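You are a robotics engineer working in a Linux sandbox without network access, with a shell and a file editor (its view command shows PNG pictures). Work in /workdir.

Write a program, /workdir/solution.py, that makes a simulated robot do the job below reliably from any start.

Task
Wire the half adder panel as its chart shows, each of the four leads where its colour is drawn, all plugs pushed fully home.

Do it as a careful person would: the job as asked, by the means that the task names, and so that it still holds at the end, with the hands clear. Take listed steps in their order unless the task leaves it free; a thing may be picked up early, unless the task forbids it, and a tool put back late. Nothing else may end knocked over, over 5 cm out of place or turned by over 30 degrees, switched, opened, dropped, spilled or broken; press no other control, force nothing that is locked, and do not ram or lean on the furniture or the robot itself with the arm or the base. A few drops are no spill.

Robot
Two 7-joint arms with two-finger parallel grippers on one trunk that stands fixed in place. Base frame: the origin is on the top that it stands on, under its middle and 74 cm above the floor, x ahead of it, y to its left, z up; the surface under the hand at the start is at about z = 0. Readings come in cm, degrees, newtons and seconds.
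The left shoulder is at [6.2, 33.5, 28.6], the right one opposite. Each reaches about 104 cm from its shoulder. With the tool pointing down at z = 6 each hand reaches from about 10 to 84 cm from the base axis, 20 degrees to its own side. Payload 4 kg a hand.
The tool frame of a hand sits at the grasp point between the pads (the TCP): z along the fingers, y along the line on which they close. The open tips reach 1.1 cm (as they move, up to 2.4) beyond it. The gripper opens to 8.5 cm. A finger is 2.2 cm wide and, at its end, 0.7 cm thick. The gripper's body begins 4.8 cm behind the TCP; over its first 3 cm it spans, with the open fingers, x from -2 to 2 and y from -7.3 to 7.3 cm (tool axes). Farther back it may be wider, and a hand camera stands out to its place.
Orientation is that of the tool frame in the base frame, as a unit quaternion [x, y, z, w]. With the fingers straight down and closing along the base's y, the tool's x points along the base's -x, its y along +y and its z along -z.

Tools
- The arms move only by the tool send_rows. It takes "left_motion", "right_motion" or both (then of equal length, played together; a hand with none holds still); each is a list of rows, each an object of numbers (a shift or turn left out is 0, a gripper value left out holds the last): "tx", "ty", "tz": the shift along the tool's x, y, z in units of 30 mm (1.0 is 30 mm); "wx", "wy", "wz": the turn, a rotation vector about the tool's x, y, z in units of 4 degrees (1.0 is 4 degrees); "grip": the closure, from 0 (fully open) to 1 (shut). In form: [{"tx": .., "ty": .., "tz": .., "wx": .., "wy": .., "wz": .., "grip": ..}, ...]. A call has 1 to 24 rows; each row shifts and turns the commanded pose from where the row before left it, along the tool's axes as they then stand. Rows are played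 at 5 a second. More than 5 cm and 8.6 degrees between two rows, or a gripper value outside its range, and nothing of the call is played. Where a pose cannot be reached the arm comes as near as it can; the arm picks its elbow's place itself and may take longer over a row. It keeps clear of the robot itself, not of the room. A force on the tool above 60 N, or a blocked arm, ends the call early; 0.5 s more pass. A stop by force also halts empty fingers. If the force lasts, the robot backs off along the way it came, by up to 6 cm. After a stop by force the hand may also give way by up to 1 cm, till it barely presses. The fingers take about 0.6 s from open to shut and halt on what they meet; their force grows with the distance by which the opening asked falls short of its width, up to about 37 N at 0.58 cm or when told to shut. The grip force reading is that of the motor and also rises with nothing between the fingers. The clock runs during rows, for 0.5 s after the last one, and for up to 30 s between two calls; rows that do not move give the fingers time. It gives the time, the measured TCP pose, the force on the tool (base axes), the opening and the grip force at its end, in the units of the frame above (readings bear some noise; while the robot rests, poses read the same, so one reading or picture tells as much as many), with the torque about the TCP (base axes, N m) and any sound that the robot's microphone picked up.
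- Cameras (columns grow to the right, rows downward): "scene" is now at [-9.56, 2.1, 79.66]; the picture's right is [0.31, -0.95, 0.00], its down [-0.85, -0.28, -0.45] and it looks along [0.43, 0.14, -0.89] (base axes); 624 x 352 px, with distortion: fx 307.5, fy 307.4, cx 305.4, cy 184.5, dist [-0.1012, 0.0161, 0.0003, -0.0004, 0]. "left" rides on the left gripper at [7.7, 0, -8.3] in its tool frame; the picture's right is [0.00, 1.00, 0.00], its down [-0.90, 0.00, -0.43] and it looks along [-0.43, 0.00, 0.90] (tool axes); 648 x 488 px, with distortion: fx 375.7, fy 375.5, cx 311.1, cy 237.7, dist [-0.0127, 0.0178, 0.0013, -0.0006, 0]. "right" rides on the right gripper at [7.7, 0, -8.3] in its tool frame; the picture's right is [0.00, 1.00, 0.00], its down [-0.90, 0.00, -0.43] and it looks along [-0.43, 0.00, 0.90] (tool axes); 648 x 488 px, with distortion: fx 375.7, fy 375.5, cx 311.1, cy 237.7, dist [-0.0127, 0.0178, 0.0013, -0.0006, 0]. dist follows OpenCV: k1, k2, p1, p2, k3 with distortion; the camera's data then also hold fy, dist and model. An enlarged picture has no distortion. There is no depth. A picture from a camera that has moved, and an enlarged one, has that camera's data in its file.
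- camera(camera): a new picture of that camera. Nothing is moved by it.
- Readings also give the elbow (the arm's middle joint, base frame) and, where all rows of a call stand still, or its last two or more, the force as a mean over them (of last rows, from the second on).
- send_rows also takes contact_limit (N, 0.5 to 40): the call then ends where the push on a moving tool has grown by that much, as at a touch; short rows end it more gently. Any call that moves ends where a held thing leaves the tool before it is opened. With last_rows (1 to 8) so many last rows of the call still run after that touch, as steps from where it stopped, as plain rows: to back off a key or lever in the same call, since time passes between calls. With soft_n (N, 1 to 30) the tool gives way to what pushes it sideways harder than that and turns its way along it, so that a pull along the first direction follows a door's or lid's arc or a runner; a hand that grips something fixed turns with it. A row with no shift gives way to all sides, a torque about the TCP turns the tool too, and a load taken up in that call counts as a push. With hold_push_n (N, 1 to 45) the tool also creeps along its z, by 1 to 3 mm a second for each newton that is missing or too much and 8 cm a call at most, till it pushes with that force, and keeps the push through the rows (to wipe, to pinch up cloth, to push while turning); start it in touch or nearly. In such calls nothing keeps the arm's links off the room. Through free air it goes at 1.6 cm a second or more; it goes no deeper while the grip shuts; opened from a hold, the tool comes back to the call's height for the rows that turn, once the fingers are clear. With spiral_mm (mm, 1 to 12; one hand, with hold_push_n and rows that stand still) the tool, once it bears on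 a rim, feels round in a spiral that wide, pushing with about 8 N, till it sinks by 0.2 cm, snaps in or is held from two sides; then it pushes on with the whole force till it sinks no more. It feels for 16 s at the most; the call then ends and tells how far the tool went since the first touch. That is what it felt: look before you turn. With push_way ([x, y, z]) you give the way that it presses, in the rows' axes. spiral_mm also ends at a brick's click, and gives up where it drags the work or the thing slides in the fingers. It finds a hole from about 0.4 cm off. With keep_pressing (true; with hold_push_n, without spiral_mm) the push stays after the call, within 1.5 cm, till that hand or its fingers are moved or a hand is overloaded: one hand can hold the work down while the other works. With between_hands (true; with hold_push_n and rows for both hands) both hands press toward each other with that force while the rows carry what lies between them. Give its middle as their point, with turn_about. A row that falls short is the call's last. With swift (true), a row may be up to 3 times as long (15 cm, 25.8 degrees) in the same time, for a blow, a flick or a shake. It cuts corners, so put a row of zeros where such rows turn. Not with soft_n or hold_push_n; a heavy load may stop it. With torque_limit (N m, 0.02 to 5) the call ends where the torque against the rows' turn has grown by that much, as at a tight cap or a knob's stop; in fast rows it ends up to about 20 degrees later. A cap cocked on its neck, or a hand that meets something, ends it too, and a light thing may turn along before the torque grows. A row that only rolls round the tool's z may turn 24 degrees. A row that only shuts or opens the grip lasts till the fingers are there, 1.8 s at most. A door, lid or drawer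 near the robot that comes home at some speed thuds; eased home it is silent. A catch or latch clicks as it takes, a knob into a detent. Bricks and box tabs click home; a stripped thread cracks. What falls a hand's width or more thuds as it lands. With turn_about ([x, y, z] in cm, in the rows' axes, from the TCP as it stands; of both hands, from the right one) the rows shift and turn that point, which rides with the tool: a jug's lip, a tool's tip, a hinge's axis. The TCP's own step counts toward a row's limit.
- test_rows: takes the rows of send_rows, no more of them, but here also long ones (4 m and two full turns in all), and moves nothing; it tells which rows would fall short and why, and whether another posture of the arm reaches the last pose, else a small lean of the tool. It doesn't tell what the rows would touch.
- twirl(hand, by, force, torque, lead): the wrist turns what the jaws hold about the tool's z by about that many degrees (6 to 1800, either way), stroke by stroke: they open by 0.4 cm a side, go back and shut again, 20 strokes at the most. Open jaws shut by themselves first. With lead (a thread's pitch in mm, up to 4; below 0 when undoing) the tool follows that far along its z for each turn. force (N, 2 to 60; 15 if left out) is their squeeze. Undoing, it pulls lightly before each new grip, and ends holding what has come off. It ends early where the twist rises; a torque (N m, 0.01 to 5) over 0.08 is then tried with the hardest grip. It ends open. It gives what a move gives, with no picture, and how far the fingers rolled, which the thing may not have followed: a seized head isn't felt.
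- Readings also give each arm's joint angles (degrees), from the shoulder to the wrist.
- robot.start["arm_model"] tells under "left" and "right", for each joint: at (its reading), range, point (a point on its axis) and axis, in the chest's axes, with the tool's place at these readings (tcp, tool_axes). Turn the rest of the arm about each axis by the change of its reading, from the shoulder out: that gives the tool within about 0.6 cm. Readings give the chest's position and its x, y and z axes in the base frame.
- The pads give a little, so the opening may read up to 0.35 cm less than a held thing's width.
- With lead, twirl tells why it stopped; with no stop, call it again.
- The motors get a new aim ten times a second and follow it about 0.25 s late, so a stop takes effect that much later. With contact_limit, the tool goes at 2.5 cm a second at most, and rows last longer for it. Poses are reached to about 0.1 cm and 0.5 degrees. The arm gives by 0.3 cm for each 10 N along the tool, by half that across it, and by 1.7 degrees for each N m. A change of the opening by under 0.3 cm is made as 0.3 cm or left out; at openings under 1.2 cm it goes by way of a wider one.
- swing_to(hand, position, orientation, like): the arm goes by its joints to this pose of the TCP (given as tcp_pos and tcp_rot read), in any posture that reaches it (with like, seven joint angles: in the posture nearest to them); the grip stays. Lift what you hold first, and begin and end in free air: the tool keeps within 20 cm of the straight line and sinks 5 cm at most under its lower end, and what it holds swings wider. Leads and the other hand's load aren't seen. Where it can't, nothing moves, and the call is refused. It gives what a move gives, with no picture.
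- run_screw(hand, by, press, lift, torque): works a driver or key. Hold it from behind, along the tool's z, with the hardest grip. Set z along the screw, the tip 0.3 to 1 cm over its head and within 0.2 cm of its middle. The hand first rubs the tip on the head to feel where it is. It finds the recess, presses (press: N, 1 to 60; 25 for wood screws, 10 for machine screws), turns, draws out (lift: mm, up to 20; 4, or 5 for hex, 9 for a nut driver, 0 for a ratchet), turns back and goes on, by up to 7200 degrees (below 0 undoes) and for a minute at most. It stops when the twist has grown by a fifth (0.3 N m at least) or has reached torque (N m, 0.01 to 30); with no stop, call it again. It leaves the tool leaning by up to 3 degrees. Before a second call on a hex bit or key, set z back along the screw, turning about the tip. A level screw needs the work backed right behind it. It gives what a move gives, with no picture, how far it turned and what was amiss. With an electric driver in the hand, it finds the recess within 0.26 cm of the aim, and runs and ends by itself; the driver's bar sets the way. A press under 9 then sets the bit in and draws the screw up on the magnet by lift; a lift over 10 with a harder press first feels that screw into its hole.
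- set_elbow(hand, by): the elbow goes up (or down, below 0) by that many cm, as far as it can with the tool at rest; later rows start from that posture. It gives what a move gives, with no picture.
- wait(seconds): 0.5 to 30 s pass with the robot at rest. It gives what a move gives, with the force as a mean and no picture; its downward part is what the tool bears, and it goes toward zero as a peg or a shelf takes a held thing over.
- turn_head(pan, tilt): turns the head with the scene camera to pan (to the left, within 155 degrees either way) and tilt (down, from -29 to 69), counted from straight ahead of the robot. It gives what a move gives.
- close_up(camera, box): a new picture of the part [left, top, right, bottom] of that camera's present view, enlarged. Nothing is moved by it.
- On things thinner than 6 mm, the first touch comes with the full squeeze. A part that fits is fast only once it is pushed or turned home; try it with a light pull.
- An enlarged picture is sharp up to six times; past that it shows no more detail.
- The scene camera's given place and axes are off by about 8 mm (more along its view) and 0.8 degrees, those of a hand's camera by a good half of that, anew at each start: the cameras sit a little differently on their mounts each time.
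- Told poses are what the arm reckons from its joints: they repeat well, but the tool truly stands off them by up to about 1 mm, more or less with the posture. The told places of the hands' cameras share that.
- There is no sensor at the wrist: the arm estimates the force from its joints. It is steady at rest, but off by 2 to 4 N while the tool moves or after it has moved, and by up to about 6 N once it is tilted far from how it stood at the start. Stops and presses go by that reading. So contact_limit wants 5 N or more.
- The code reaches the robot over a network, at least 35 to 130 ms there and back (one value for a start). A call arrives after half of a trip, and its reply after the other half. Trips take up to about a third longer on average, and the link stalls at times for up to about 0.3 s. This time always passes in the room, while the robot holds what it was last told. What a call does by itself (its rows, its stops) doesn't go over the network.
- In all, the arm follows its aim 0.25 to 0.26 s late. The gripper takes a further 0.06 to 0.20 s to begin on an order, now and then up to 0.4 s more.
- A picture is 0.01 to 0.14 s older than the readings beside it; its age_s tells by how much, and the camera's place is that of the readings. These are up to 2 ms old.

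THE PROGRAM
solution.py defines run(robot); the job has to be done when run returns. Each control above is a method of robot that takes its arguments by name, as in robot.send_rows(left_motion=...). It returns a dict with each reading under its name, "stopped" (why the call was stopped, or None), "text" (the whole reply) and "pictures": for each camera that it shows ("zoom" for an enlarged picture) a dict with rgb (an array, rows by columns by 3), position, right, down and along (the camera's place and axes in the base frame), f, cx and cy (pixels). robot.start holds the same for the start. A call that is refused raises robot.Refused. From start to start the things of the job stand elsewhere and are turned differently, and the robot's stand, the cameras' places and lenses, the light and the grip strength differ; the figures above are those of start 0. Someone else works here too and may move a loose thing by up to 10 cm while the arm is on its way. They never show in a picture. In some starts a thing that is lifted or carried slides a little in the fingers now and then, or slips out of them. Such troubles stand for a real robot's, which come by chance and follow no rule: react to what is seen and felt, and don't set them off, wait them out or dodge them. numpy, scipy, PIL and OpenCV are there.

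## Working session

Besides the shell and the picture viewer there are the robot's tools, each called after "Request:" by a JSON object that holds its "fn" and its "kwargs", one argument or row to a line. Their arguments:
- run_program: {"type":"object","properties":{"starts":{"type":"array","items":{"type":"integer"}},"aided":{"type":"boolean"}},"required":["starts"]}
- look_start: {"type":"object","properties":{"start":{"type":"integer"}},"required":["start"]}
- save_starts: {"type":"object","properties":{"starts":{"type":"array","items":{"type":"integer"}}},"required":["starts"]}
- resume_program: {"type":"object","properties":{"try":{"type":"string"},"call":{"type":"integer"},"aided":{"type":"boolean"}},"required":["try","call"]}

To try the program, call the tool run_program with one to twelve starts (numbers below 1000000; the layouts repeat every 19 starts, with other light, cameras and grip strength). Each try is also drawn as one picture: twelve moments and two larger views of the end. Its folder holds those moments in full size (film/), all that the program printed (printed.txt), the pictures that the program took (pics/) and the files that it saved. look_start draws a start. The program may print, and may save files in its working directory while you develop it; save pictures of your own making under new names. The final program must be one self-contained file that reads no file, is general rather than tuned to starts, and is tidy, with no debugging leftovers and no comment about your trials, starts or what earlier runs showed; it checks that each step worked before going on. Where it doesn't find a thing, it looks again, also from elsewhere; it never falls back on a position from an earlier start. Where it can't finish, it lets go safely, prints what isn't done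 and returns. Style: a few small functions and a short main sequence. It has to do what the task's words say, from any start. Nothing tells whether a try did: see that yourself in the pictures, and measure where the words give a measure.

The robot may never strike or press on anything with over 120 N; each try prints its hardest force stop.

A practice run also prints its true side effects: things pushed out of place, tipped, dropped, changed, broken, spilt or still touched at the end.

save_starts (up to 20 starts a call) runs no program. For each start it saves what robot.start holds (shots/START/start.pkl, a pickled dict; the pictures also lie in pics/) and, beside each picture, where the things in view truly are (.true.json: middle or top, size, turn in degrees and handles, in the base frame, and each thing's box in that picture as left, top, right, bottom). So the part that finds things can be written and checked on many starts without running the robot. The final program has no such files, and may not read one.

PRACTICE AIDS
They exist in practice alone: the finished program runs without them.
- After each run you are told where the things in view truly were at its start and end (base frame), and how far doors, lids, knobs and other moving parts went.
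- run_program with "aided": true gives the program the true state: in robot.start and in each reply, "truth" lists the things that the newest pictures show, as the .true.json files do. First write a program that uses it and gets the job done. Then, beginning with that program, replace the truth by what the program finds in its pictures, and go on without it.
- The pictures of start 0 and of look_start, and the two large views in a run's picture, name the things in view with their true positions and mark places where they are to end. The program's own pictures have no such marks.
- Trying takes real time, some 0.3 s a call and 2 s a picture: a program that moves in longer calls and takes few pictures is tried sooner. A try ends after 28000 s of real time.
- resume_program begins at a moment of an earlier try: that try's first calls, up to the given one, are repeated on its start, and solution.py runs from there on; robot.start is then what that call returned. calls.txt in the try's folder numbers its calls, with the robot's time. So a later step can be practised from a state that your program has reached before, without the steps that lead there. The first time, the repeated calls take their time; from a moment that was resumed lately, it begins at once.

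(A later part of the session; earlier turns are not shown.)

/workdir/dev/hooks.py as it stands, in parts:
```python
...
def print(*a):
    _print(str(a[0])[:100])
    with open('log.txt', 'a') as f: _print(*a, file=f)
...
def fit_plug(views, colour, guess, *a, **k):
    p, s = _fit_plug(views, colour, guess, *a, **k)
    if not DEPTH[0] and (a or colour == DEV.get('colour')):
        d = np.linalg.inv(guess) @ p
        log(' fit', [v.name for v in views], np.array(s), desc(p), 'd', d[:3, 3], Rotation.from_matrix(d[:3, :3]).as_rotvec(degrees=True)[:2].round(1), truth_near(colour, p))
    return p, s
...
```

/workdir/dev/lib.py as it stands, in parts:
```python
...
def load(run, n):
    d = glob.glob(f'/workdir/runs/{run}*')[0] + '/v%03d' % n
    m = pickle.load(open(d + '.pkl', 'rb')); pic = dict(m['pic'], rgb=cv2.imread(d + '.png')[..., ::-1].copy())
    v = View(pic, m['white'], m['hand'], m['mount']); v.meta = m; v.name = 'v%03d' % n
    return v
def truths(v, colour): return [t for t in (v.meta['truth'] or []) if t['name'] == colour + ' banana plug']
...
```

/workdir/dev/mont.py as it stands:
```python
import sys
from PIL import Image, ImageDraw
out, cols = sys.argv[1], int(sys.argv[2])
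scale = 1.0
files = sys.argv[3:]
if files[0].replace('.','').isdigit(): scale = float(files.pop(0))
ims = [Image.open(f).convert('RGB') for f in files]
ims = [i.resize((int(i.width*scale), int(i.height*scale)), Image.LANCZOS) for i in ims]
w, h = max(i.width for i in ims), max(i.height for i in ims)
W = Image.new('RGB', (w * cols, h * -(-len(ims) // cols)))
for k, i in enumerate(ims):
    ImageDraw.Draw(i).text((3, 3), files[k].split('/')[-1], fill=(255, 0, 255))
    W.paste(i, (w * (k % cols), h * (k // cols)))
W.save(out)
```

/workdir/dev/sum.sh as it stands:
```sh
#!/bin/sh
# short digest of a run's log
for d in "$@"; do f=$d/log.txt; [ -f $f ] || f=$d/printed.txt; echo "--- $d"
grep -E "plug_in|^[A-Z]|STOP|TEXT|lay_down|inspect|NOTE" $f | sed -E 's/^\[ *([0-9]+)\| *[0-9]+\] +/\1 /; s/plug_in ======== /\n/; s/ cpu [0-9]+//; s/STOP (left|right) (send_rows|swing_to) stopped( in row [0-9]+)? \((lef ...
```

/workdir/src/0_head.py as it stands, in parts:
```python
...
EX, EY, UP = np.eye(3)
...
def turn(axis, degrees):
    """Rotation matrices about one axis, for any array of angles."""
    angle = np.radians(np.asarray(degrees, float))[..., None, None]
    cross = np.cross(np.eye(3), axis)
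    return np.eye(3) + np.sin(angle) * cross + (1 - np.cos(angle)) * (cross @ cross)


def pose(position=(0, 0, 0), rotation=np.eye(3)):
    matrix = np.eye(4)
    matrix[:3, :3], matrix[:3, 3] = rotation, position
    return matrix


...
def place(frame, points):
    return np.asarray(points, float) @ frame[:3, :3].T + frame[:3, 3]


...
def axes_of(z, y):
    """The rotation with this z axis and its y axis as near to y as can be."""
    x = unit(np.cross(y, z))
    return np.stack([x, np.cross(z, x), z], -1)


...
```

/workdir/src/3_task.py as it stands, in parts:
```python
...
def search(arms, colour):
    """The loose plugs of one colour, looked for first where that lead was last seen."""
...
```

View /workdir/pics/m.png

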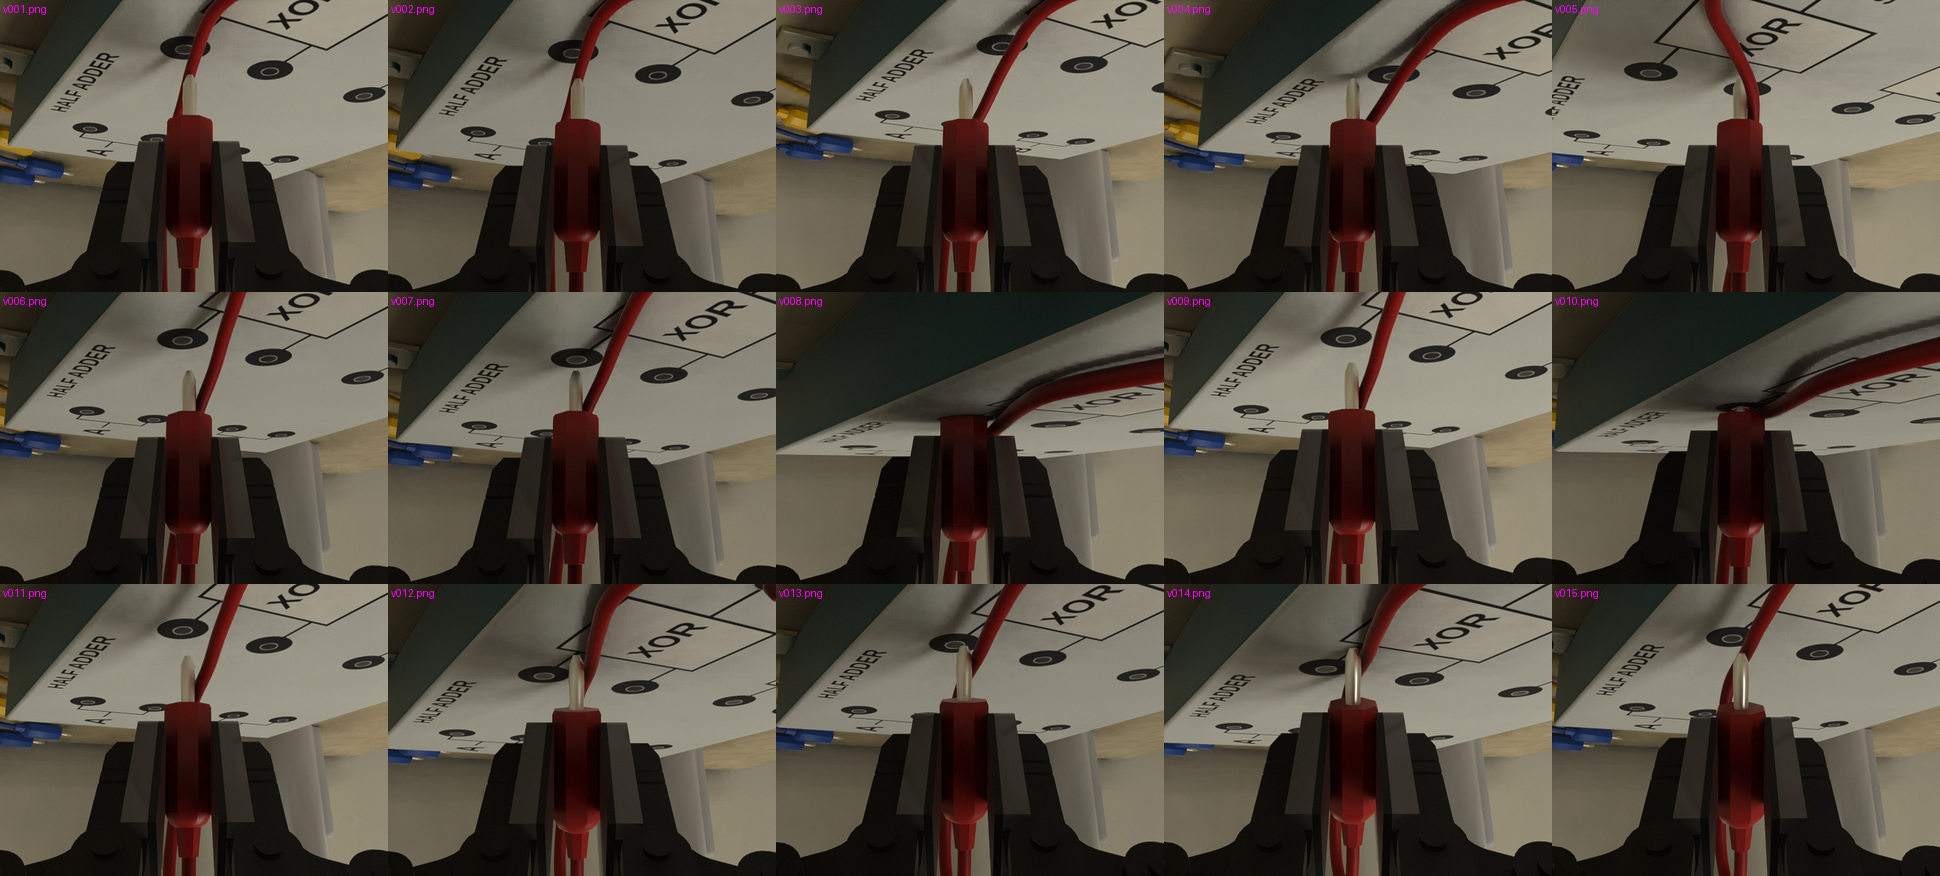

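```bash
cd /workdir; grep -n "" runs/012_start0/printed.txt | sed -n 28,70p | cut -c1-230; grep -n "" runs/012_start0/printed.txt | grep -A22 "red 0" | sed -n '/ 78[0-9]|/,/ 83[0-9]|/p' | cut -c1-230 | head -30
```

```text
28:[  105|  98]  travel right n 346 i 11 q [81. 44.  0. 97. 58. 63. 44.] tcp [36.1  9.5 14.1]
29:[  105| 100]  fit ['v015'] [0.71] c=[38.06  9.   12.17] yaw=-168.6 tilt=0.3 d [0.   0.08 0.16] [-0.4  0. ]  TRUE [38.0, 8.9, 12.3] -105.0 1
30:[  109| 106]  fit ['v016'] [0.75] c=[38.12  8.91  6.7 ] yaw=-177.3 tilt=0.5 d [ 0.    0.05 -0.  ] [-0.2  0. ]  TRUE [38.1, 8.8, 6.8] -105.0 1
31:[  109| 106]  sight_socket -> [38.15  8.87  3.26]
32:[  113| 114]  fit ['v017'] [0.72] c=[37.98  8.92  5.45] yaw=-36.6 tilt=0.1 d [ 0.   -0.02  0.  ] [-0.1  0.1]  TRUE [37.9, 8.8, 5.5] -105.0 1
33:[  119| 121]   TEXT heard: snap snap
34:[  122| 124]  bear 24 F [-5.   0.2 21.7] tcp [36.01  9.38  6.3 ]
35:[  132| 133] plug_in ======== red 0 cpu 18
36:[  137| 137]  travel right n 1001 i 21 q [48. 10. -1. 91. -1. 78. 42.] tcp [31.7 -3.6 32.9]
37:[  139| 140]  find v018 red ['c=[36.85 -1.75  0.6 ] yaw=-69.2 tilt=90.0']  TRUE [36.7, -1.9, 1.0] -97.0 72; [37.9, 8.8, 4.5] -105.0 1
38:[  144| 148]  travel right n 1143 i 1 q [ 41.  -2.   4. 106.  -8.  68.  41.] tcp [30.8 -9.8 32.9]
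39:[  145| 151]  fit ['v020', 'v021'] [0.92 0.81] c=[36.81 -1.81  1.17] yaw=-65.8 tilt=98.9 d [ 0.74 -0.12 -0.25] [3.2 9. ]  TRUE [36.7, -1.9, 1.0] -97.0 72
40:[  145| 153]  plan_pick -> None
41:[  145| 156]  plan_rescue -> ('right', 'c=[36.85 -1.78  0.85] yaw=-65.8 tilt=98.9')
42:[  157| 161]  travel right n 90 i 51 q [ 16.  19. -34. 119.  18.  20. 138.] tcp [37.6  0.9 18.8]
43:[  159| 163]  fit ['v022', 'v023'] [0.88 0.74] c=[37.02 -1.59  0.85] yaw=-65.7 tilt=97.2 d [ 0.    0.11 -0.23] [ 0.1 -1.7]  TRUE [36.7, -1.9, 1.0] -97.0 72
44:[  163| 166]  fit ['v022', 'v023', 'v024'] [0.85 0.82 0.62] c=[36.98 -1.61  0.68] yaw=-65.3 tilt=91.2 d [-0.25 -0.02  0.04] [ 0.5 -6.1]  TRUE [36.7, -1.9, 1.0] -97.0 72
45:[  165| 168]   STOP right send_rows stopped in row 5 (right hand): the force on the tool changed by as much as was asked; the commanded pose now lies on the row's line, as far along as t
46:A upper: the fingers did not get round the plug
47:[  171| 172] plug_in ======== red 0 cpu 30
48:[  178| 176]  travel right n 1001 i 7 q [ 31. -11.  -2. 114. -12.  73.  74.] tcp [ 23.2 -14.1  32.3]
49:[  180| 179]  find v025 red ['c=[36.85 -1.83  0.61] yaw=-65.5 tilt=90.3']  TRUE [36.7, -1.9, 1.0] -97.0 72; [37.9, 8.8, 4.5] -105.0 1
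50:[  184| 183]  travel right n 1143 i 8 q [ 17.   4.   6. 105. -23.  74. 101.] tcp [ 35.2 -15.2  31.4]
51:[  186| 185]  fit ['v027', 'v028'] [0.92 0.83] c=[36.91 -1.84  0.93] yaw=-61.7 tilt=94.4 d [ 0.41 -0.11 -0.22] [0.1 4.3]  TRUE [36.7, -1.9, 1.0] -97.0 72
52:[  186| 188]  plan_pick -> None
53:[  186| 191]  plan_rescue -> ('right', 'c=[36.92 -1.79  0.73] yaw=-61.7 tilt=94.4')
54:[  197| 197]  travel right n 63 i 51 q [ 17.  17. -32. 124.  19.  14. 141.] tcp [37.   0.7 18.9]
55:[  198| 199]  fit ['v029', 'v030'] [0.85 0.72] c=[36.99 -1.6   0.72] yaw=-65.0 tilt=90.9 d [-0.07  0.2  -0.16] [-3.3 -3.5]  TRUE [36.7, -1.9, 1.0] -97.0 72
56:[  202| 203]  fit ['v029', 'v030', 'v031'] [0.86 0.85 0.74] c=[37.02 -1.58  0.6 ] yaw=-64.7 tilt=85.9 d [-0.09 -0.02  0.03] [ 0.3 -4.1]  TRUE [36.7, -1.9, 1.0] -97.0 72
57:[  205| 204]   STOP right send_rows stopped in row 7 (right hand): the force on the tool changed by as much as was asked; the commanded pose now lies on the row's line, as far along as t
58:A upper: the fingers did not get round the plug
59:[  208| 206]   TEXT right hand out of reach, approached as far as the arm can: row 2 (row 2: joint 4, 7 at its end (1 is at the shoulder); short by 1.9 cm and 0.0 degrees) None
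60:[  211| 207] plug_in ======== red 0 cpu 40
61:[  218| 214]  travel right n 1001 i 8 q [ 10. -11.   3. 120. -22.  75. 104.] tcp [ 24.6 -19.4  30.8]
62:[  220| 217]  find v032 red ['c=[36.96 -1.67  0.57] yaw=-63.1 tilt=90.3']  TRUE [36.7, -1.9, 1.0] -97.0 72; [37.9, 8.8, 4.5] -105.0 1
63:[  224| 221]  travel right n 1144 i 5 q [ 13.  -4.  -0. 113. -23.  67.  85.] tcp [ 32.3 -15.4  31.4]
64:[  226| 223]  fit ['v034', 'v035'] [0.93 0.85] c=[36.86 -1.87  0.97] yaw=-63.0 tilt=90.8 d [ 0.38 -0.09  0.13] [1.4 0.7]  TRUE [36.7, -1.9, 1.0] -97.0 72
65:[  226| 226]  plan_pick -> None
66:[  226| 229]  plan_rescue -> ('right', 'c=[36.86 -1.87  0.97] yaw=-63.0 tilt=90.8')
67:[  236| 234]  travel right n 173 i 45 q [ 29.  15.   1. 129. -36.  25.  28.] tcp [35.2 -8.3 14.7]
68:[  237| 237]  fit ['v036', 'v037'] [0.92 0.68] c=[36.81 -1.87  0.9 ] yaw=-60.6 tilt=88.8 d [-0.11 -0.02  0.04] [ 2.4 -1.9]  TRUE [36.7, -1.9, 1.0] -97.0 72
69:[  241| 240]  fit ['v036', 'v037', 'v038'] [0.82 0.65 0.62] c=[36.76 -1.83  0.66] yaw=-60.6 tilt=86.9 d [-0.01  0.01 -0.03] [ 0.  -3.1]  TRUE [36.7, -1.9, 1.0] -97.0 72
70:[  244| 242]   STOP right send_rows stopped in row 7 (right hand): the force on the tool changed by as much as was asked; the commanded pose now lies on the row's line, as far along as t
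209:[  787| 860] plug_in ======== red 0 cpu 115
210:[  790| 863]  travel left n 811 i 28 q [ 40.  10.  -1.  93. -11.  72.  67.] tcp [33.2  2.3 32.3]
211:[  792| 866]  find v118 red ['c=[36.83 -1.78  0.6 ] yaw=-65.2 tilt=88.7']  TRUE [36.7, -1.9, 1.0] -97.0 72; [37.9, 8.8, 4.5] -105.0 1
212:[  796| 871]  travel left n 1021 i 13 q [42.  8. -2. 95. -9. 70. 49.] tcp [32.2  1.8 32.9]
213:[  798| 873]  fit ['v120', 'v121'] [0.92 0.82] c=[36.66 -1.75  0.81] yaw=-66.3 tilt=79.5 d [ 0.01 -0.23 -0.36] [  6.1 -10.3]  TRUE [36.7, -1.9, 1.0] -97.0 72
214:[  798| 876]  plan_pick -> None
215:[  798| 879]  plan_rescue -> ('left', 'c=[36.66 -1.74  0.79] yaw=-66.3 tilt=79.5')
216:[  808| 885]  travel left n 326 i 51 q [72. 37. -2. 93. 40. 77. 66.] tcp [35.1 -0.  19.2]
217:[  809| 888]  fit ['v122', 'v123'] [0.51 0.88] c=[36.84 -1.7   0.81] yaw=-65.7 tilt=78.6 d [-0.03 -0.04 -0.18] [ 0.6 -0.9]  TRUE [36.7, -1.9, 1.0] -97.0 72
218:[  813| 891]  fit ['v122', 'v123', 'v124'] [0.53 0.88 0.6 ] c=[36.88 -1.69  0.78] yaw=-65.6 tilt=79.0 d [-0.02 -0.01 -0.03] [0.1 0.4]  TRUE [36.7, -1.9, 1.0] -97.0 72
219:[  818| 894]  grip 1.33 36.8 F [ 1.  -0.9  2.6] tcp [35.86 -2.81  2.84]
220:[  822| 902] lay_down 
221:[  827| 909]  travel left n 278 i 7 q [73. 44. -1. 82. 33. 66. 60.] tcp [ 34.9 -11.8  13.8]
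222:[  841| 923]  travel left n 811 i 9 q [65. 17. -4. 82.  0. 80. 36.] tcp [21.7 -8.2 32.9]
223:[  843| 926]  find v125 red ['c=[ 35.67 -10.14   0.61] yaw=-20.7 tilt=90.1']  TRUE [35.7, -10.2, 0.7] 159.0 90; [37.9, 8.8, 4.5] -105.0 1
224:[  846| 929]  travel left n 984 i 10 q [ 50.  18.  -0.  82. -10.  74.  57.] tcp [32.4 -6.6 32.9]
225:[  848| 932]  fit ['v127', 'v128'] [0.9  0.92] c=[ 35.72 -10.09   0.73] yaw=-21.0 tilt=92.0 d [ 0.17 -0.1  -0.15] [2.3 1.9]  TRUE [35.7, -10.2, 0.7] 159.0 90
226:[  848| 933]  plan_pick -> ('left', 'c=[ 35.73 -10.08   0.61] yaw=-21.0 tilt=90.0')
227:[  854| 936]  travel left n 62 i 0 q [ 20.  42.  -4. 100. -57.  54. 131.] tcp [41.8 -5.4 13.5]
228:[  856| 939]  fit ['v129', 'v130'] [0.88 0.85] c=[ 35.78 -10.12   0.61] yaw=-21.2 tilt=89.2 d [-0.01 -0.05  0.02] [-0.2 -0.8]  TRUE [35.7, -10.2, 0.7] 159.0 90
229:[  860| 942]  fit ['v129', 'v130', 'v131'] [0.88 0.92 0.92] c=[ 35.8  -10.12   0.65] yaw=-21.1 tilt=89.8 d [ 0.04 -0.03 -0.  ] [ 0.1 -0.2]  TRUE [35.7, -10.2, 0.7] 159.0 90
230:[  864| 944]  grip 1.33 36.4 F [ 0.2 -0.1  0.3] tcp [36.47 -8.44  2.55]
231:[  878| 965]  travel left n 154 i 21 q [34. 52.  1. 74.  8. 98. 10.] tcp [39.4 15.9 14.1]
```

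```bash
cd /workdir; R=runs/012_start0; python dev/mont.py pics/m.png 4 0.7 $R/v018.png $R/v020.png $R/v022.png $R/v024.png $R/v029.png $R/v031.png $R/v038.png $R/v045.png
```

```text
(no output)
```

View /workdir/pics/m.png

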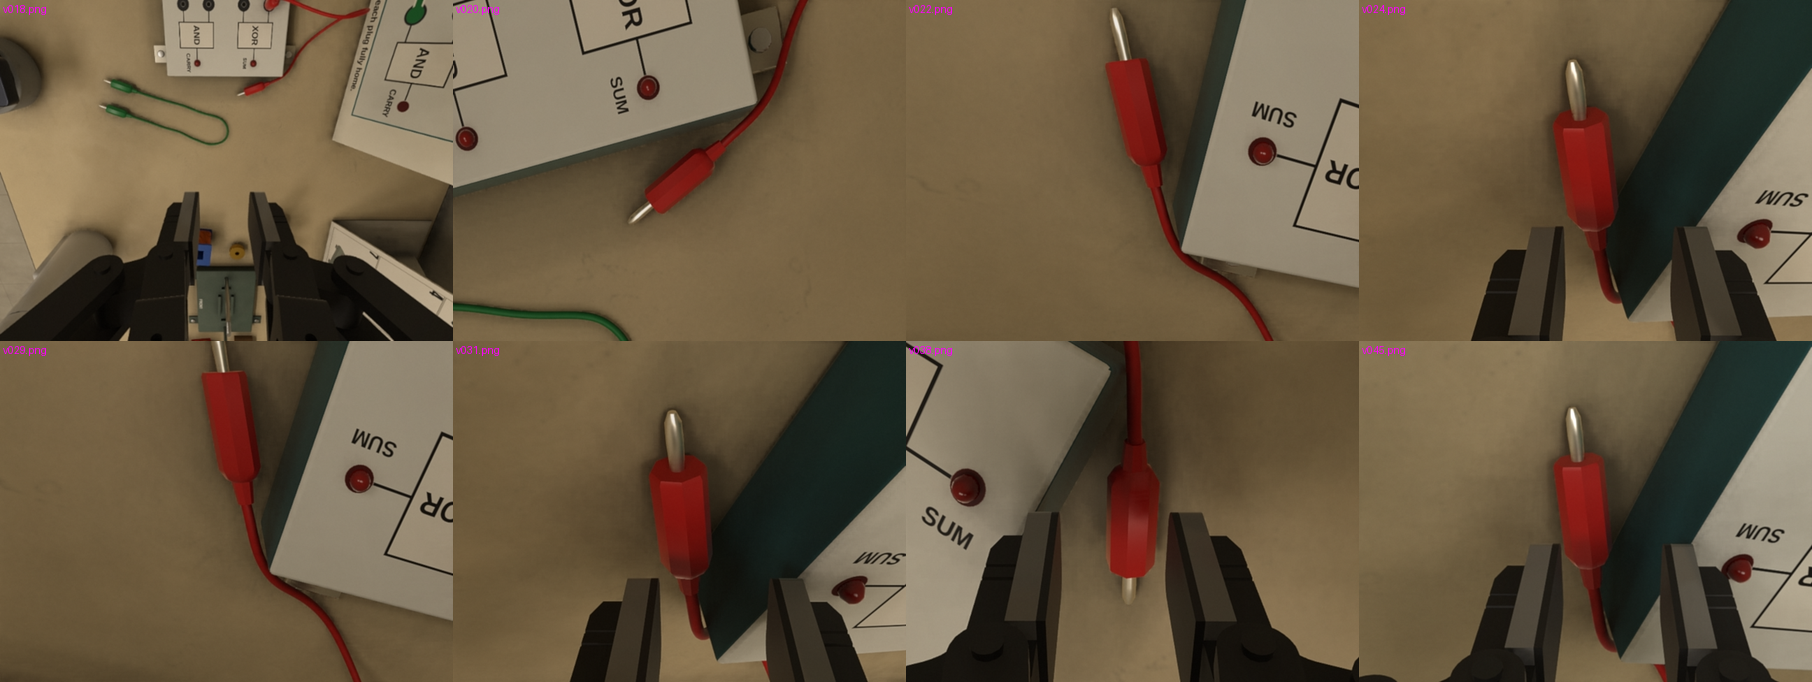

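```bash
cd /workdir; cat > dev/h2.py <<'EOF'
import sys,re; sys.path.insert(0,'dev')
from lib import *
cases=[]
for run in ('012_start0','012_start3','012_start6','012_start8','012_start13'):
    L=open(f'runs/{run}/printed.txt').read().split('\n')
    for i,l in enumerate(L):
        if 'plug_in' in l: cur=l.split('======== ')[1].split()[0]
        if 'sight_socket' in l:
            m=re.search(r"fit \['v(\d+)'\] \[ ?([\d.]+) ?\] c=\[ *([-\d.]+) +([-\d.]+) +([-\d.]+) *\]",L[i-1])
            if m: cases.append((run,int(m[1]),cur,np.array([float(m[k]) for k in (3,4,5)])))
cases+=[('013_start8',13,'red',np.array([27.82,8.63,6.4])),('013_start8',15,'red',np.array([27.83,8.7,6.55]))]
pickle.dump(cases,open('dev/cases.pkl','wb'))
for run,n,col,c in cases:
    v=load(run,n); T=sorted(truths(v,col),key=lambda t:np.linalg.norm(t['centre']-c))[0]
    g=pose(c-1.1*UP,axes_of(-UP,v.hand[:3,1]))
    if g[:3,0]@(v.eye-c)<0: g=g@pose(rotation=turn(UP,180))
    out=[]
    for sl in ((0.03,0.1,0.5,2,2),(0.1,0.1,0.5,2,15),(0.3,0.1,0.5,2,15)):
        p,s=fit_plug([v],col,g,sl); d=np.linalg.inv(g)@p
        out.append('%5.1f x%5.2f s%.2f'%(np.degrees(np.arcsin(d[0,2])),place(d,[0,0,-1.1])[0],s[0]))
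    print(run,n,col,' | '.join(out),'TRUE',T['tilt'],'dx %.2f'%((T['centre']-c)@g[:3,0]))
EOF
python dev/h2.py
```

```text
012_start0 16 red   0.0 x-0.00 s0.74 |   1.2 x 0.00 s0.74 |   1.1 x-0.00 s0.74 TRUE 1 dx -0.01
012_start0 55 yellow  -0.2 x-0.00 s0.81 |  -1.2 x-0.00 s0.81 |  -0.9 x 0.05 s0.81 TRUE 0 dx 0.03
012_start0 68 blue  -0.0 x 0.00 s0.76 |  -1.1 x-0.00 s0.78 |  -1.1 x 0.03 s0.78 TRUE 0 dx 0.06
012_start0 79 blue  -0.2 x-0.00 s0.69 |  -3.5 x-0.01 s0.74 |  -3.5 x 0.05 s0.76 TRUE 2 dx 0.02
012_start0 90 yellow  -0.1 x 0.00 s0.89 |  -2.1 x 0.00 s0.89 |  -2.5 x 0.08 s0.89 TRUE 2 dx 0.09
012_start0 101 green   0.1 x 0.00 s0.78 |   0.6 x 0.01 s0.79 |  -0.6 x 0.05 s0.79 TRUE 3 dx -0.01
012_start0 112 green  -0.0 x 0.00 s0.85 |   0.3 x 0.01 s0.83 |  -0.4 x 0.04 s0.83 TRUE 5 dx -0.01
012_start0 134 red   0.0 x 0.00 s0.54 |   1.7 x 0.03 s0.53 |   0.9 x 0.14 s0.54 TRUE 1 dx 0.08
012_start0 153 yellow  -0.1 x-0.00 s0.57 |  -3.9 x-0.02 s0.57 |  -3.9 x 0.01 s0.58 TRUE 4 dx -0.03
012_start3 16 red  -0.1 x 0.00 s0.68 |  -2.9 x 0.00 s0.71 |  -2.4 x 0.11 s0.74 TRUE 1 dx 0.03
012_start3 38 red  -0.1 x 0.00 s0.54 |  -3.0 x-0.00 s0.56 |  -4.1 x 0.12 s0.62 TRUE 6 dx 0.08
012_start3 49 yellow  -0.1 x 0.00 s0.68 |  -2.8 x-0.00 s0.65 |  -3.7 x 0.09 s0.68 TRUE 1 dx -0.03
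012_start3 60 blue  -0.0 x 0.00 s0.69 |  -0.1 x-0.01 s0.68 |   0.1 x-0.05 s0.67 TRUE 1 dx -0.01
012_start3 72 blue  -0.1 x 0.00 s0.69 |  -5.7 x-0.02 s0.76 |  -1.8 x 0.07 s0.75 TRUE 1 dx -0.03
012_start3 83 yellow  -0.1 x 0.00 s0.65 |  -0.9 x 0.01 s0.67 |  -2.4 x 0.09 s0.68 TRUE 1 dx -0.05
012_start3 94 green  -0.1 x 0.00 s0.79 |  -0.8 x 0.01 s0.81 |  -1.5 x 0.08 s0.76 TRUE 1 dx -0.01
012_start3 105 green  -0.0 x 0.00 s0.65 |  -1.7 x 0.01 s0.64 |  -2.1 x 0.08 s0.65 TRUE 0 dx 0.02
012_start3 122 blue  -0.1 x-0.00 s0.67 |  -3.7 x-0.02 s0.74 |  -3.6 x 0.03 s0.74 TRUE 3 dx -0.36
012_start3 138 blue  -0.1 x 0.00 s0.81 |  -1.0 x 0.01 s0.79 |  -0.6 x 0.10 s0.78 TRUE 0 dx 0.06
012_start3 155 red  -0.2 x-0.00 s0.88 |  -5.4 x-0.03 s0.82 |  -5.1 x 0.01 s0.82 TRUE 5 dx -0.02
012_start3 169 red   0.0 x 0.00 s0.50 |   2.2 x 0.02 s0.58 |   0.1 x 0.02 s0.57 TRUE 2 dx -0.03
012_start6 25 red  -0.1 x 0.00 s0.69 |  -2.4 x-0.01 s0.69 |  -2.5 x 0.06 s0.67 TRUE 0 dx -0.08
012_start6 36 red  -0.0 x 0.00 s0.65 |  -0.1 x 0.01 s0.67 |  -0.3 x 0.07 s0.67 TRUE 1 dx -0.06
012_start6 51 yellow   0.0 x 0.00 s0.74 |  -2.8 x-0.01 s0.76 |   1.2 x 0.05 s0.75 TRUE 4 dx 0.15
012_start6 63 blue   0.0 x 0.00 s0.75 |   0.2 x 0.01 s0.74 |   0.1 x 0.07 s0.75 TRUE 3 dx 0.24
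012_start6 85 blue  -0.1 x-0.00 s0.64 |  -1.9 x-0.01 s0.64 |  -0.8 x 0.02 s0.62 TRUE 3 dx 0.14
012_start6 117 blue  -0.2 x-0.00 s0.60 |  -7.5 x-0.04 s0.68 |  -7.6 x-0.01 s0.64 TRUE 9 dx 0.23
012_start6 131 yellow  -0.2 x-0.00 s0.65 |  -4.4 x-0.02 s0.69 |  -5.2 x 0.07 s0.78 TRUE 5 dx 0.04
012_start6 142 green  -0.1 x-0.00 s0.72 |  -1.5 x-0.01 s0.74 |  -1.6 x-0.02 s0.74 TRUE 0 dx 0.02
012_start6 153 green  -0.1 x-0.00 s0.67 |   0.4 x 0.00 s0.68 |   0.1 x 0.00 s0.68 TRUE 1 dx 0.08
012_start6 167 blue  -0.1 x-0.00 s0.46 |  -2.3 x-0.02 s0.47 |  -2.3 x-0.01 s0.46 TRUE 1 dx 0.02
012_start8 16 red  -0.1 x 0.00 s0.82 |  -2.2 x-0.00 s0.79 |  -2.7 x 0.07 s0.76 TRUE 1 dx 0.02
012_start8 49 yellow   0.0 x 0.00 s0.82 |  -1.0 x 0.00 s0.82 |  -1.6 x 0.08 s0.78 TRUE 1 dx -0.01
012_start8 66 blue  -0.1 x 0.00 s0.57 |  -0.8 x 0.01 s0.53 |  -0.2 x 0.08 s0.56 TRUE 0 dx -0.05
012_start8 90 blue   0.0 x-0.00 s0.46 |   1.1 x 0.01 s0.51 |   4.4 x-0.01 s0.50 TRUE 7 dx 0.19
012_start8 104 yellow   0.0 x 0.00 s0.47 |   0.4 x 0.02 s0.46 |   0.4 x 0.10 s0.47 TRUE 1 dx -0.06
012_start8 158 green   0.1 x-0.00 s0.40 |   0.7 x-0.00 s0.35 |   0.1 x-0.05 s0.40 TRUE 3 dx -0.39
012_start8 243 green  -0.0 x 0.00 s0.64 |  -0.1 x 0.01 s0.65 |  -0.4 x 0.07 s0.64 TRUE 7 dx 0.15
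012_start8 272 green   0.0 x 0.00 s0.11 |   1.3 x 0.01 s0.10 |   1.1 x 0.05 s0.10 TRUE 15 dx 0.42
012_start8 327 yellow   0.0 x 0.00 s0.43 |  -0.2 x 0.01 s0.46 |  -2.2 x 0.08 s0.38 TRUE 6 dx -0.23
012_start8 341 yellow  -0.0 x-0.00 s0.64 |  -6.7 x-0.05 s0.62 |  -3.0 x-0.06 s0.58 TRUE 2 dx 0.15
012_start8 379 green   0.0 x 0.00 s0.54 |  -1.4 x 0.00 s0.56 |  -0.3 x 0.06 s0.51 TRUE 1 dx -0.04
012_start13 47 red  -0.1 x-0.00 s0.65 |  -2.5 x-0.01 s0.64 |  -1.9 x 0.04 s0.67 TRUE 0 dx 0.07
012_start13 58 red  -0.0 x 0.00 s0.75 |  -1.0 x-0.00 s0.71 |  -0.8 x 0.02 s0.72 TRUE 0 dx 0.02
012_start13 69 yellow  -0.1 x 0.00 s0.68 |  -1.8 x-0.00 s0.69 |  -1.5 x 0.06 s0.68 TRUE 0 dx -0.05
012_start13 194 green  -0.2 x 0.00 s0.83 |  -3.3 x-0.00 s0.79 |  -3.1 x 0.12 s0.79 TRUE 3 dx 0.11
012_start13 207 green   0.1 x 0.00 s0.57 |  -2.5 x-0.02 s0.54 |  -0.8 x 0.02 s0.54 TRUE 3 dx 0.10
012_start13 238 blue   0.1 x 0.00 s0.51 |  -2.0 x-0.01 s0.53 |  -2.3 x 0.03 s0.54 TRUE 4 dx 0.14
012_start13 252 blue   0.1 x 0.00 s0.75 |   2.7 x 0.02 s0.71 |   1.3 x 0.02 s0.74 TRUE 3 dx 0.07
012_start13 293 yellow   0.0 x-0.00 s0.67 |  -1.5 x-0.02 s0.68 |  -1.5 x-0.00 s0.62 TRUE 3 dx 0.01
013_start8 13 red   0.1 x 0.00 s0.53 |   5.2 x 0.05 s0.62 |   2.0 x 0.11 s0.54 TRUE 21 dx 0.38
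013_start8 15 red   0.1 x 0.00 s0.54 |   1.8 x 0.03 s0.54 |   2.8 x 0.11 s0.54 TRUE 30 dx 0.48
```

```bash
cd /workdir; grep -n -B4 -A3 "blocked" runs/012_start8/printed.txt | cut -c1-200; grep -n -B3 "was refused" runs/012_start*/printed.txt | cut -c1-220; dev/sum.sh runs/012_start13 runs/012_start6 runs/012_start3
```

```text
300-[ 1094|1239]  travel left n 603 i 16 q [ 68.  19. -25.  84.  12.  68. -20.] tcp [ 10.5 -16.   32.3]
301-[ 1105|1252]  travel left n 565 i 10 q [ -8. -30. -27. 121. -25.  86.  91.] tcp [13.5 16.  32.3]
302-[ 1110|1258]  travel left n 202 i 30 q [-34. -23. -20. 118.  -9.  84. 107.] tcp [22.  31.6 32.8]
303-[ 1118|1266]  travel left n 113 i 33 q [-97. -38. -35. 118. -22.  96. 141.] tcp [22.  34.6 32.9]
304:[ 1123|1270]   STOP left send_rows stopped in row 1 (left hand): the arm was blocked (upper arm on something outside); the commanded pose is now the measured one
305-[ 1128|1275]  travel left n 790 i 28 q [ 11.  12. -38.  94.  -2.  70.  57.] tcp [32.   2.  32.3]
306-[ 1130|1277]  find v183 red ['c=[10.44 -1.25  0.63] yaw=-78.7 tilt=89.9']  TRUE [10.6, -1.2, 0.8] 99.0 82; [27.9, 8.8, 4.8] 29.0 1
307-[ 1135|1284]  travel left n 732 i 9 q [ 41.  11. -47.  92.   8.  78.  16.] tcp [12.1 -3.5 33.5]
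runs/012_start6/printed.txt-156-[  670| 739]  fit ['v098', 'v099'] [0.89 0.92] c=[16.58 19.78  0.59] yaw=-153.9 tilt=88.5 d [-0.05  0.    0.06] [-0.  -1.5]  TRUE [16.4, 19.8, 0.7] -151.0 88
runs/012_start6/printed.txt-157-[  675| 742]  fit ['v098', 'v099', 'v100'] [0.89 0.92 0.86] c=[16.57 19.76  0.66] yaw=-153.9 tilt=88.4 d [ 0.02 -0.02 -0.01] [ 0.  -1.6]  TRUE [16.4, 19.8, 0.7] -151.0 88
runs/012_start6/printed.txt-158-[  679| 744]  grip 1.22 36.1 F [0.5 0.1 1.7] tcp [17.44 17.93  2.54]
runs/012_start6/printed.txt:159:B upper: swing_to was refused: it found no way there; nothing moved
--
runs/012_start6/printed.txt-170-[  723| 795]  fit ['v105', 'v106'] [0.86 0.92] c=[18.11  6.52  0.68] yaw=-97.7 tilt=94.4 d [-0.11  0.01  0.02] [-0.2 -1.2]  TRUE [18.0, 6.6, 0.7] -98.0 90
runs/012_start6/printed.txt-171-[  727| 798]  fit ['v105', 'v106', 'v107'] [0.86 0.92 0.92] c=[18.12  6.5   0.75] yaw=-97.8 tilt=92.4 d [-0.02 -0.01 -0.01] [-0.1 -2. ]  TRUE [18.0, 6.6, 0.7] -98.0 90
runs/012_start6/printed.txt-172-[  732| 801]  grip 1.33 36.0 F [-1.3 -0.6  2.1] tcp [19.86  6.31  2.63]
runs/012_start6/printed.txt:173:B upper: swing_to was refused: it found no way there; nothing moved
--
runs/012_start8/printed.txt-66-A upper: no hand can get at a red plug
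runs/012_start8/printed.txt-67-[  225| 240] plug_in ======== yellow 1 cpu 61
runs/012_start8/printed.txt-68-[  228| 243]  travel right n 1014 i 20 q [  16.  -26.  -10.  128.  158.  -65. -123.] tcp [ 19.  -14.7  30.8]
runs/012_start8/printed.txt:69:A lower: swing_to was refused: it found no way there; nothing moved
--- runs/012_start13

red 4|102 lay_down |157 lay_down |170 STOP touch|214 lay_down |XOR upper: no red plug lies so that it can be plugged in|
red 4|XOR upper: no hand can get at a red plug|
red 4|323 snap|
red 0|341 thud|396 snap|
yellow 1|473 snap|
blue 5|XOR lower: no hand can get at a blue plug|
blue 5|XOR lower: no hand can get at a blue plug|
blue 5|XOR lower: no hand can get at a blue plug|
blue 5|XOR lower: no hand can get at a blue plug|
blue 2|B upper: no hand can get at a blue plug|
blue 2|B upper: no hand can get at a blue plug|
blue 2|B upper: no hand can get at a blue plug|
blue 2|B upper: no hand can get at a blue plug|
yellow 6|AND upper: no hand can get at a yellow plug|
yellow 6|AND upper: no hand can get at a yellow plug|
yellow 6|779 lay_down |845 lay_down |AND upper: no hand can get at a yellow plug|
yellow 6|AND upper: no hand can get at a yellow plug|
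green 7|953 lay_down |1010 lay_down |1019 STOP touch|1073 STOP touch|1096 snap|
green 3|1171 snap|1184 inspect |
blue 5|XOR lower: no hand can get at a blue plug|
blue 5|1246 lay_down |1303 lay_down |1369 STOP touch|1374 STOP touch|1384 STOP touch|XOR lower: the pin did not find the socket|1389 lay_down |
blue 5|1479 snap|
blue 2|B upper: no hand can get at a blue plug|
blue 2|1562 lay_down |B upper: no hand can get at a blue plug|
blue 2|B upper: no hand can get at a blue plug|
blue 2|B upper: no hand can get at a blue plug|
yellow 6|1677 snap|1687 inspect |
blue 2|B upper: no hand can get at a blue plug|
blue 2|B upper: no hand can get at a blue plug|
blue 2|B upper: no hand can get at a blue plug|
blue 2|B upper: no hand can get at a blue plug|1765 inspect |Not plugged: B upper|
--- runs/012_start6

red 4|106 lay_down |116 STOP touch|190 snap|
red 0|267 snap|
yellow 1|379 snap|
blue 5|458 snap|
blue 2|505 lay_down |591 STOP touch|597 STOP touch|604 STOP touch|B upper: the pin did not find the socket|608 lay_down |
blue 2|B upper: swing_to was refused: it found no way there; nothing moved|684 lay_down |
blue 2|B upper: swing_to was refused: it found no way there; nothing moved|741 lay_down |
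blue 2|812 STOP touch|818 STOP touch|824 STOP touch|830 STOP touch|B upper: the pin did not find the socket|835 lay_down |
yellow 6|918 snap|
green 7|994 snap|
green 3|1080 inspect |
blue 2|1148 snap|1160 inspect |All eight plugs are home.|
--- runs/012_start3

red 4|118 snap|
red 0|170 lay_down |257 snap|
yellow 1|322 snap|
blue 5|409 snap|
blue 2|482 snap|
yellow 6|552 snap|
green 7|621 snap|
green 3|693 snap|706 inspect |
blue 5|757 pop|766 STOP touch|772 STOP touch|796 STOP touch|812 STOP touch|830 STOP touch|XOR lower: the plug does not go home|835 lay_down |
blue 5|936 snap|949 inspect |
red 4|1008 pop|1018 STOP touch|1024 STOP touch|1030 STOP touch|1036 STOP touch|XOR upper: the pin did not find the socket|1040 lay_down |
red 4|1140 snap|1154 inspect |All eight plugs are home.|
```

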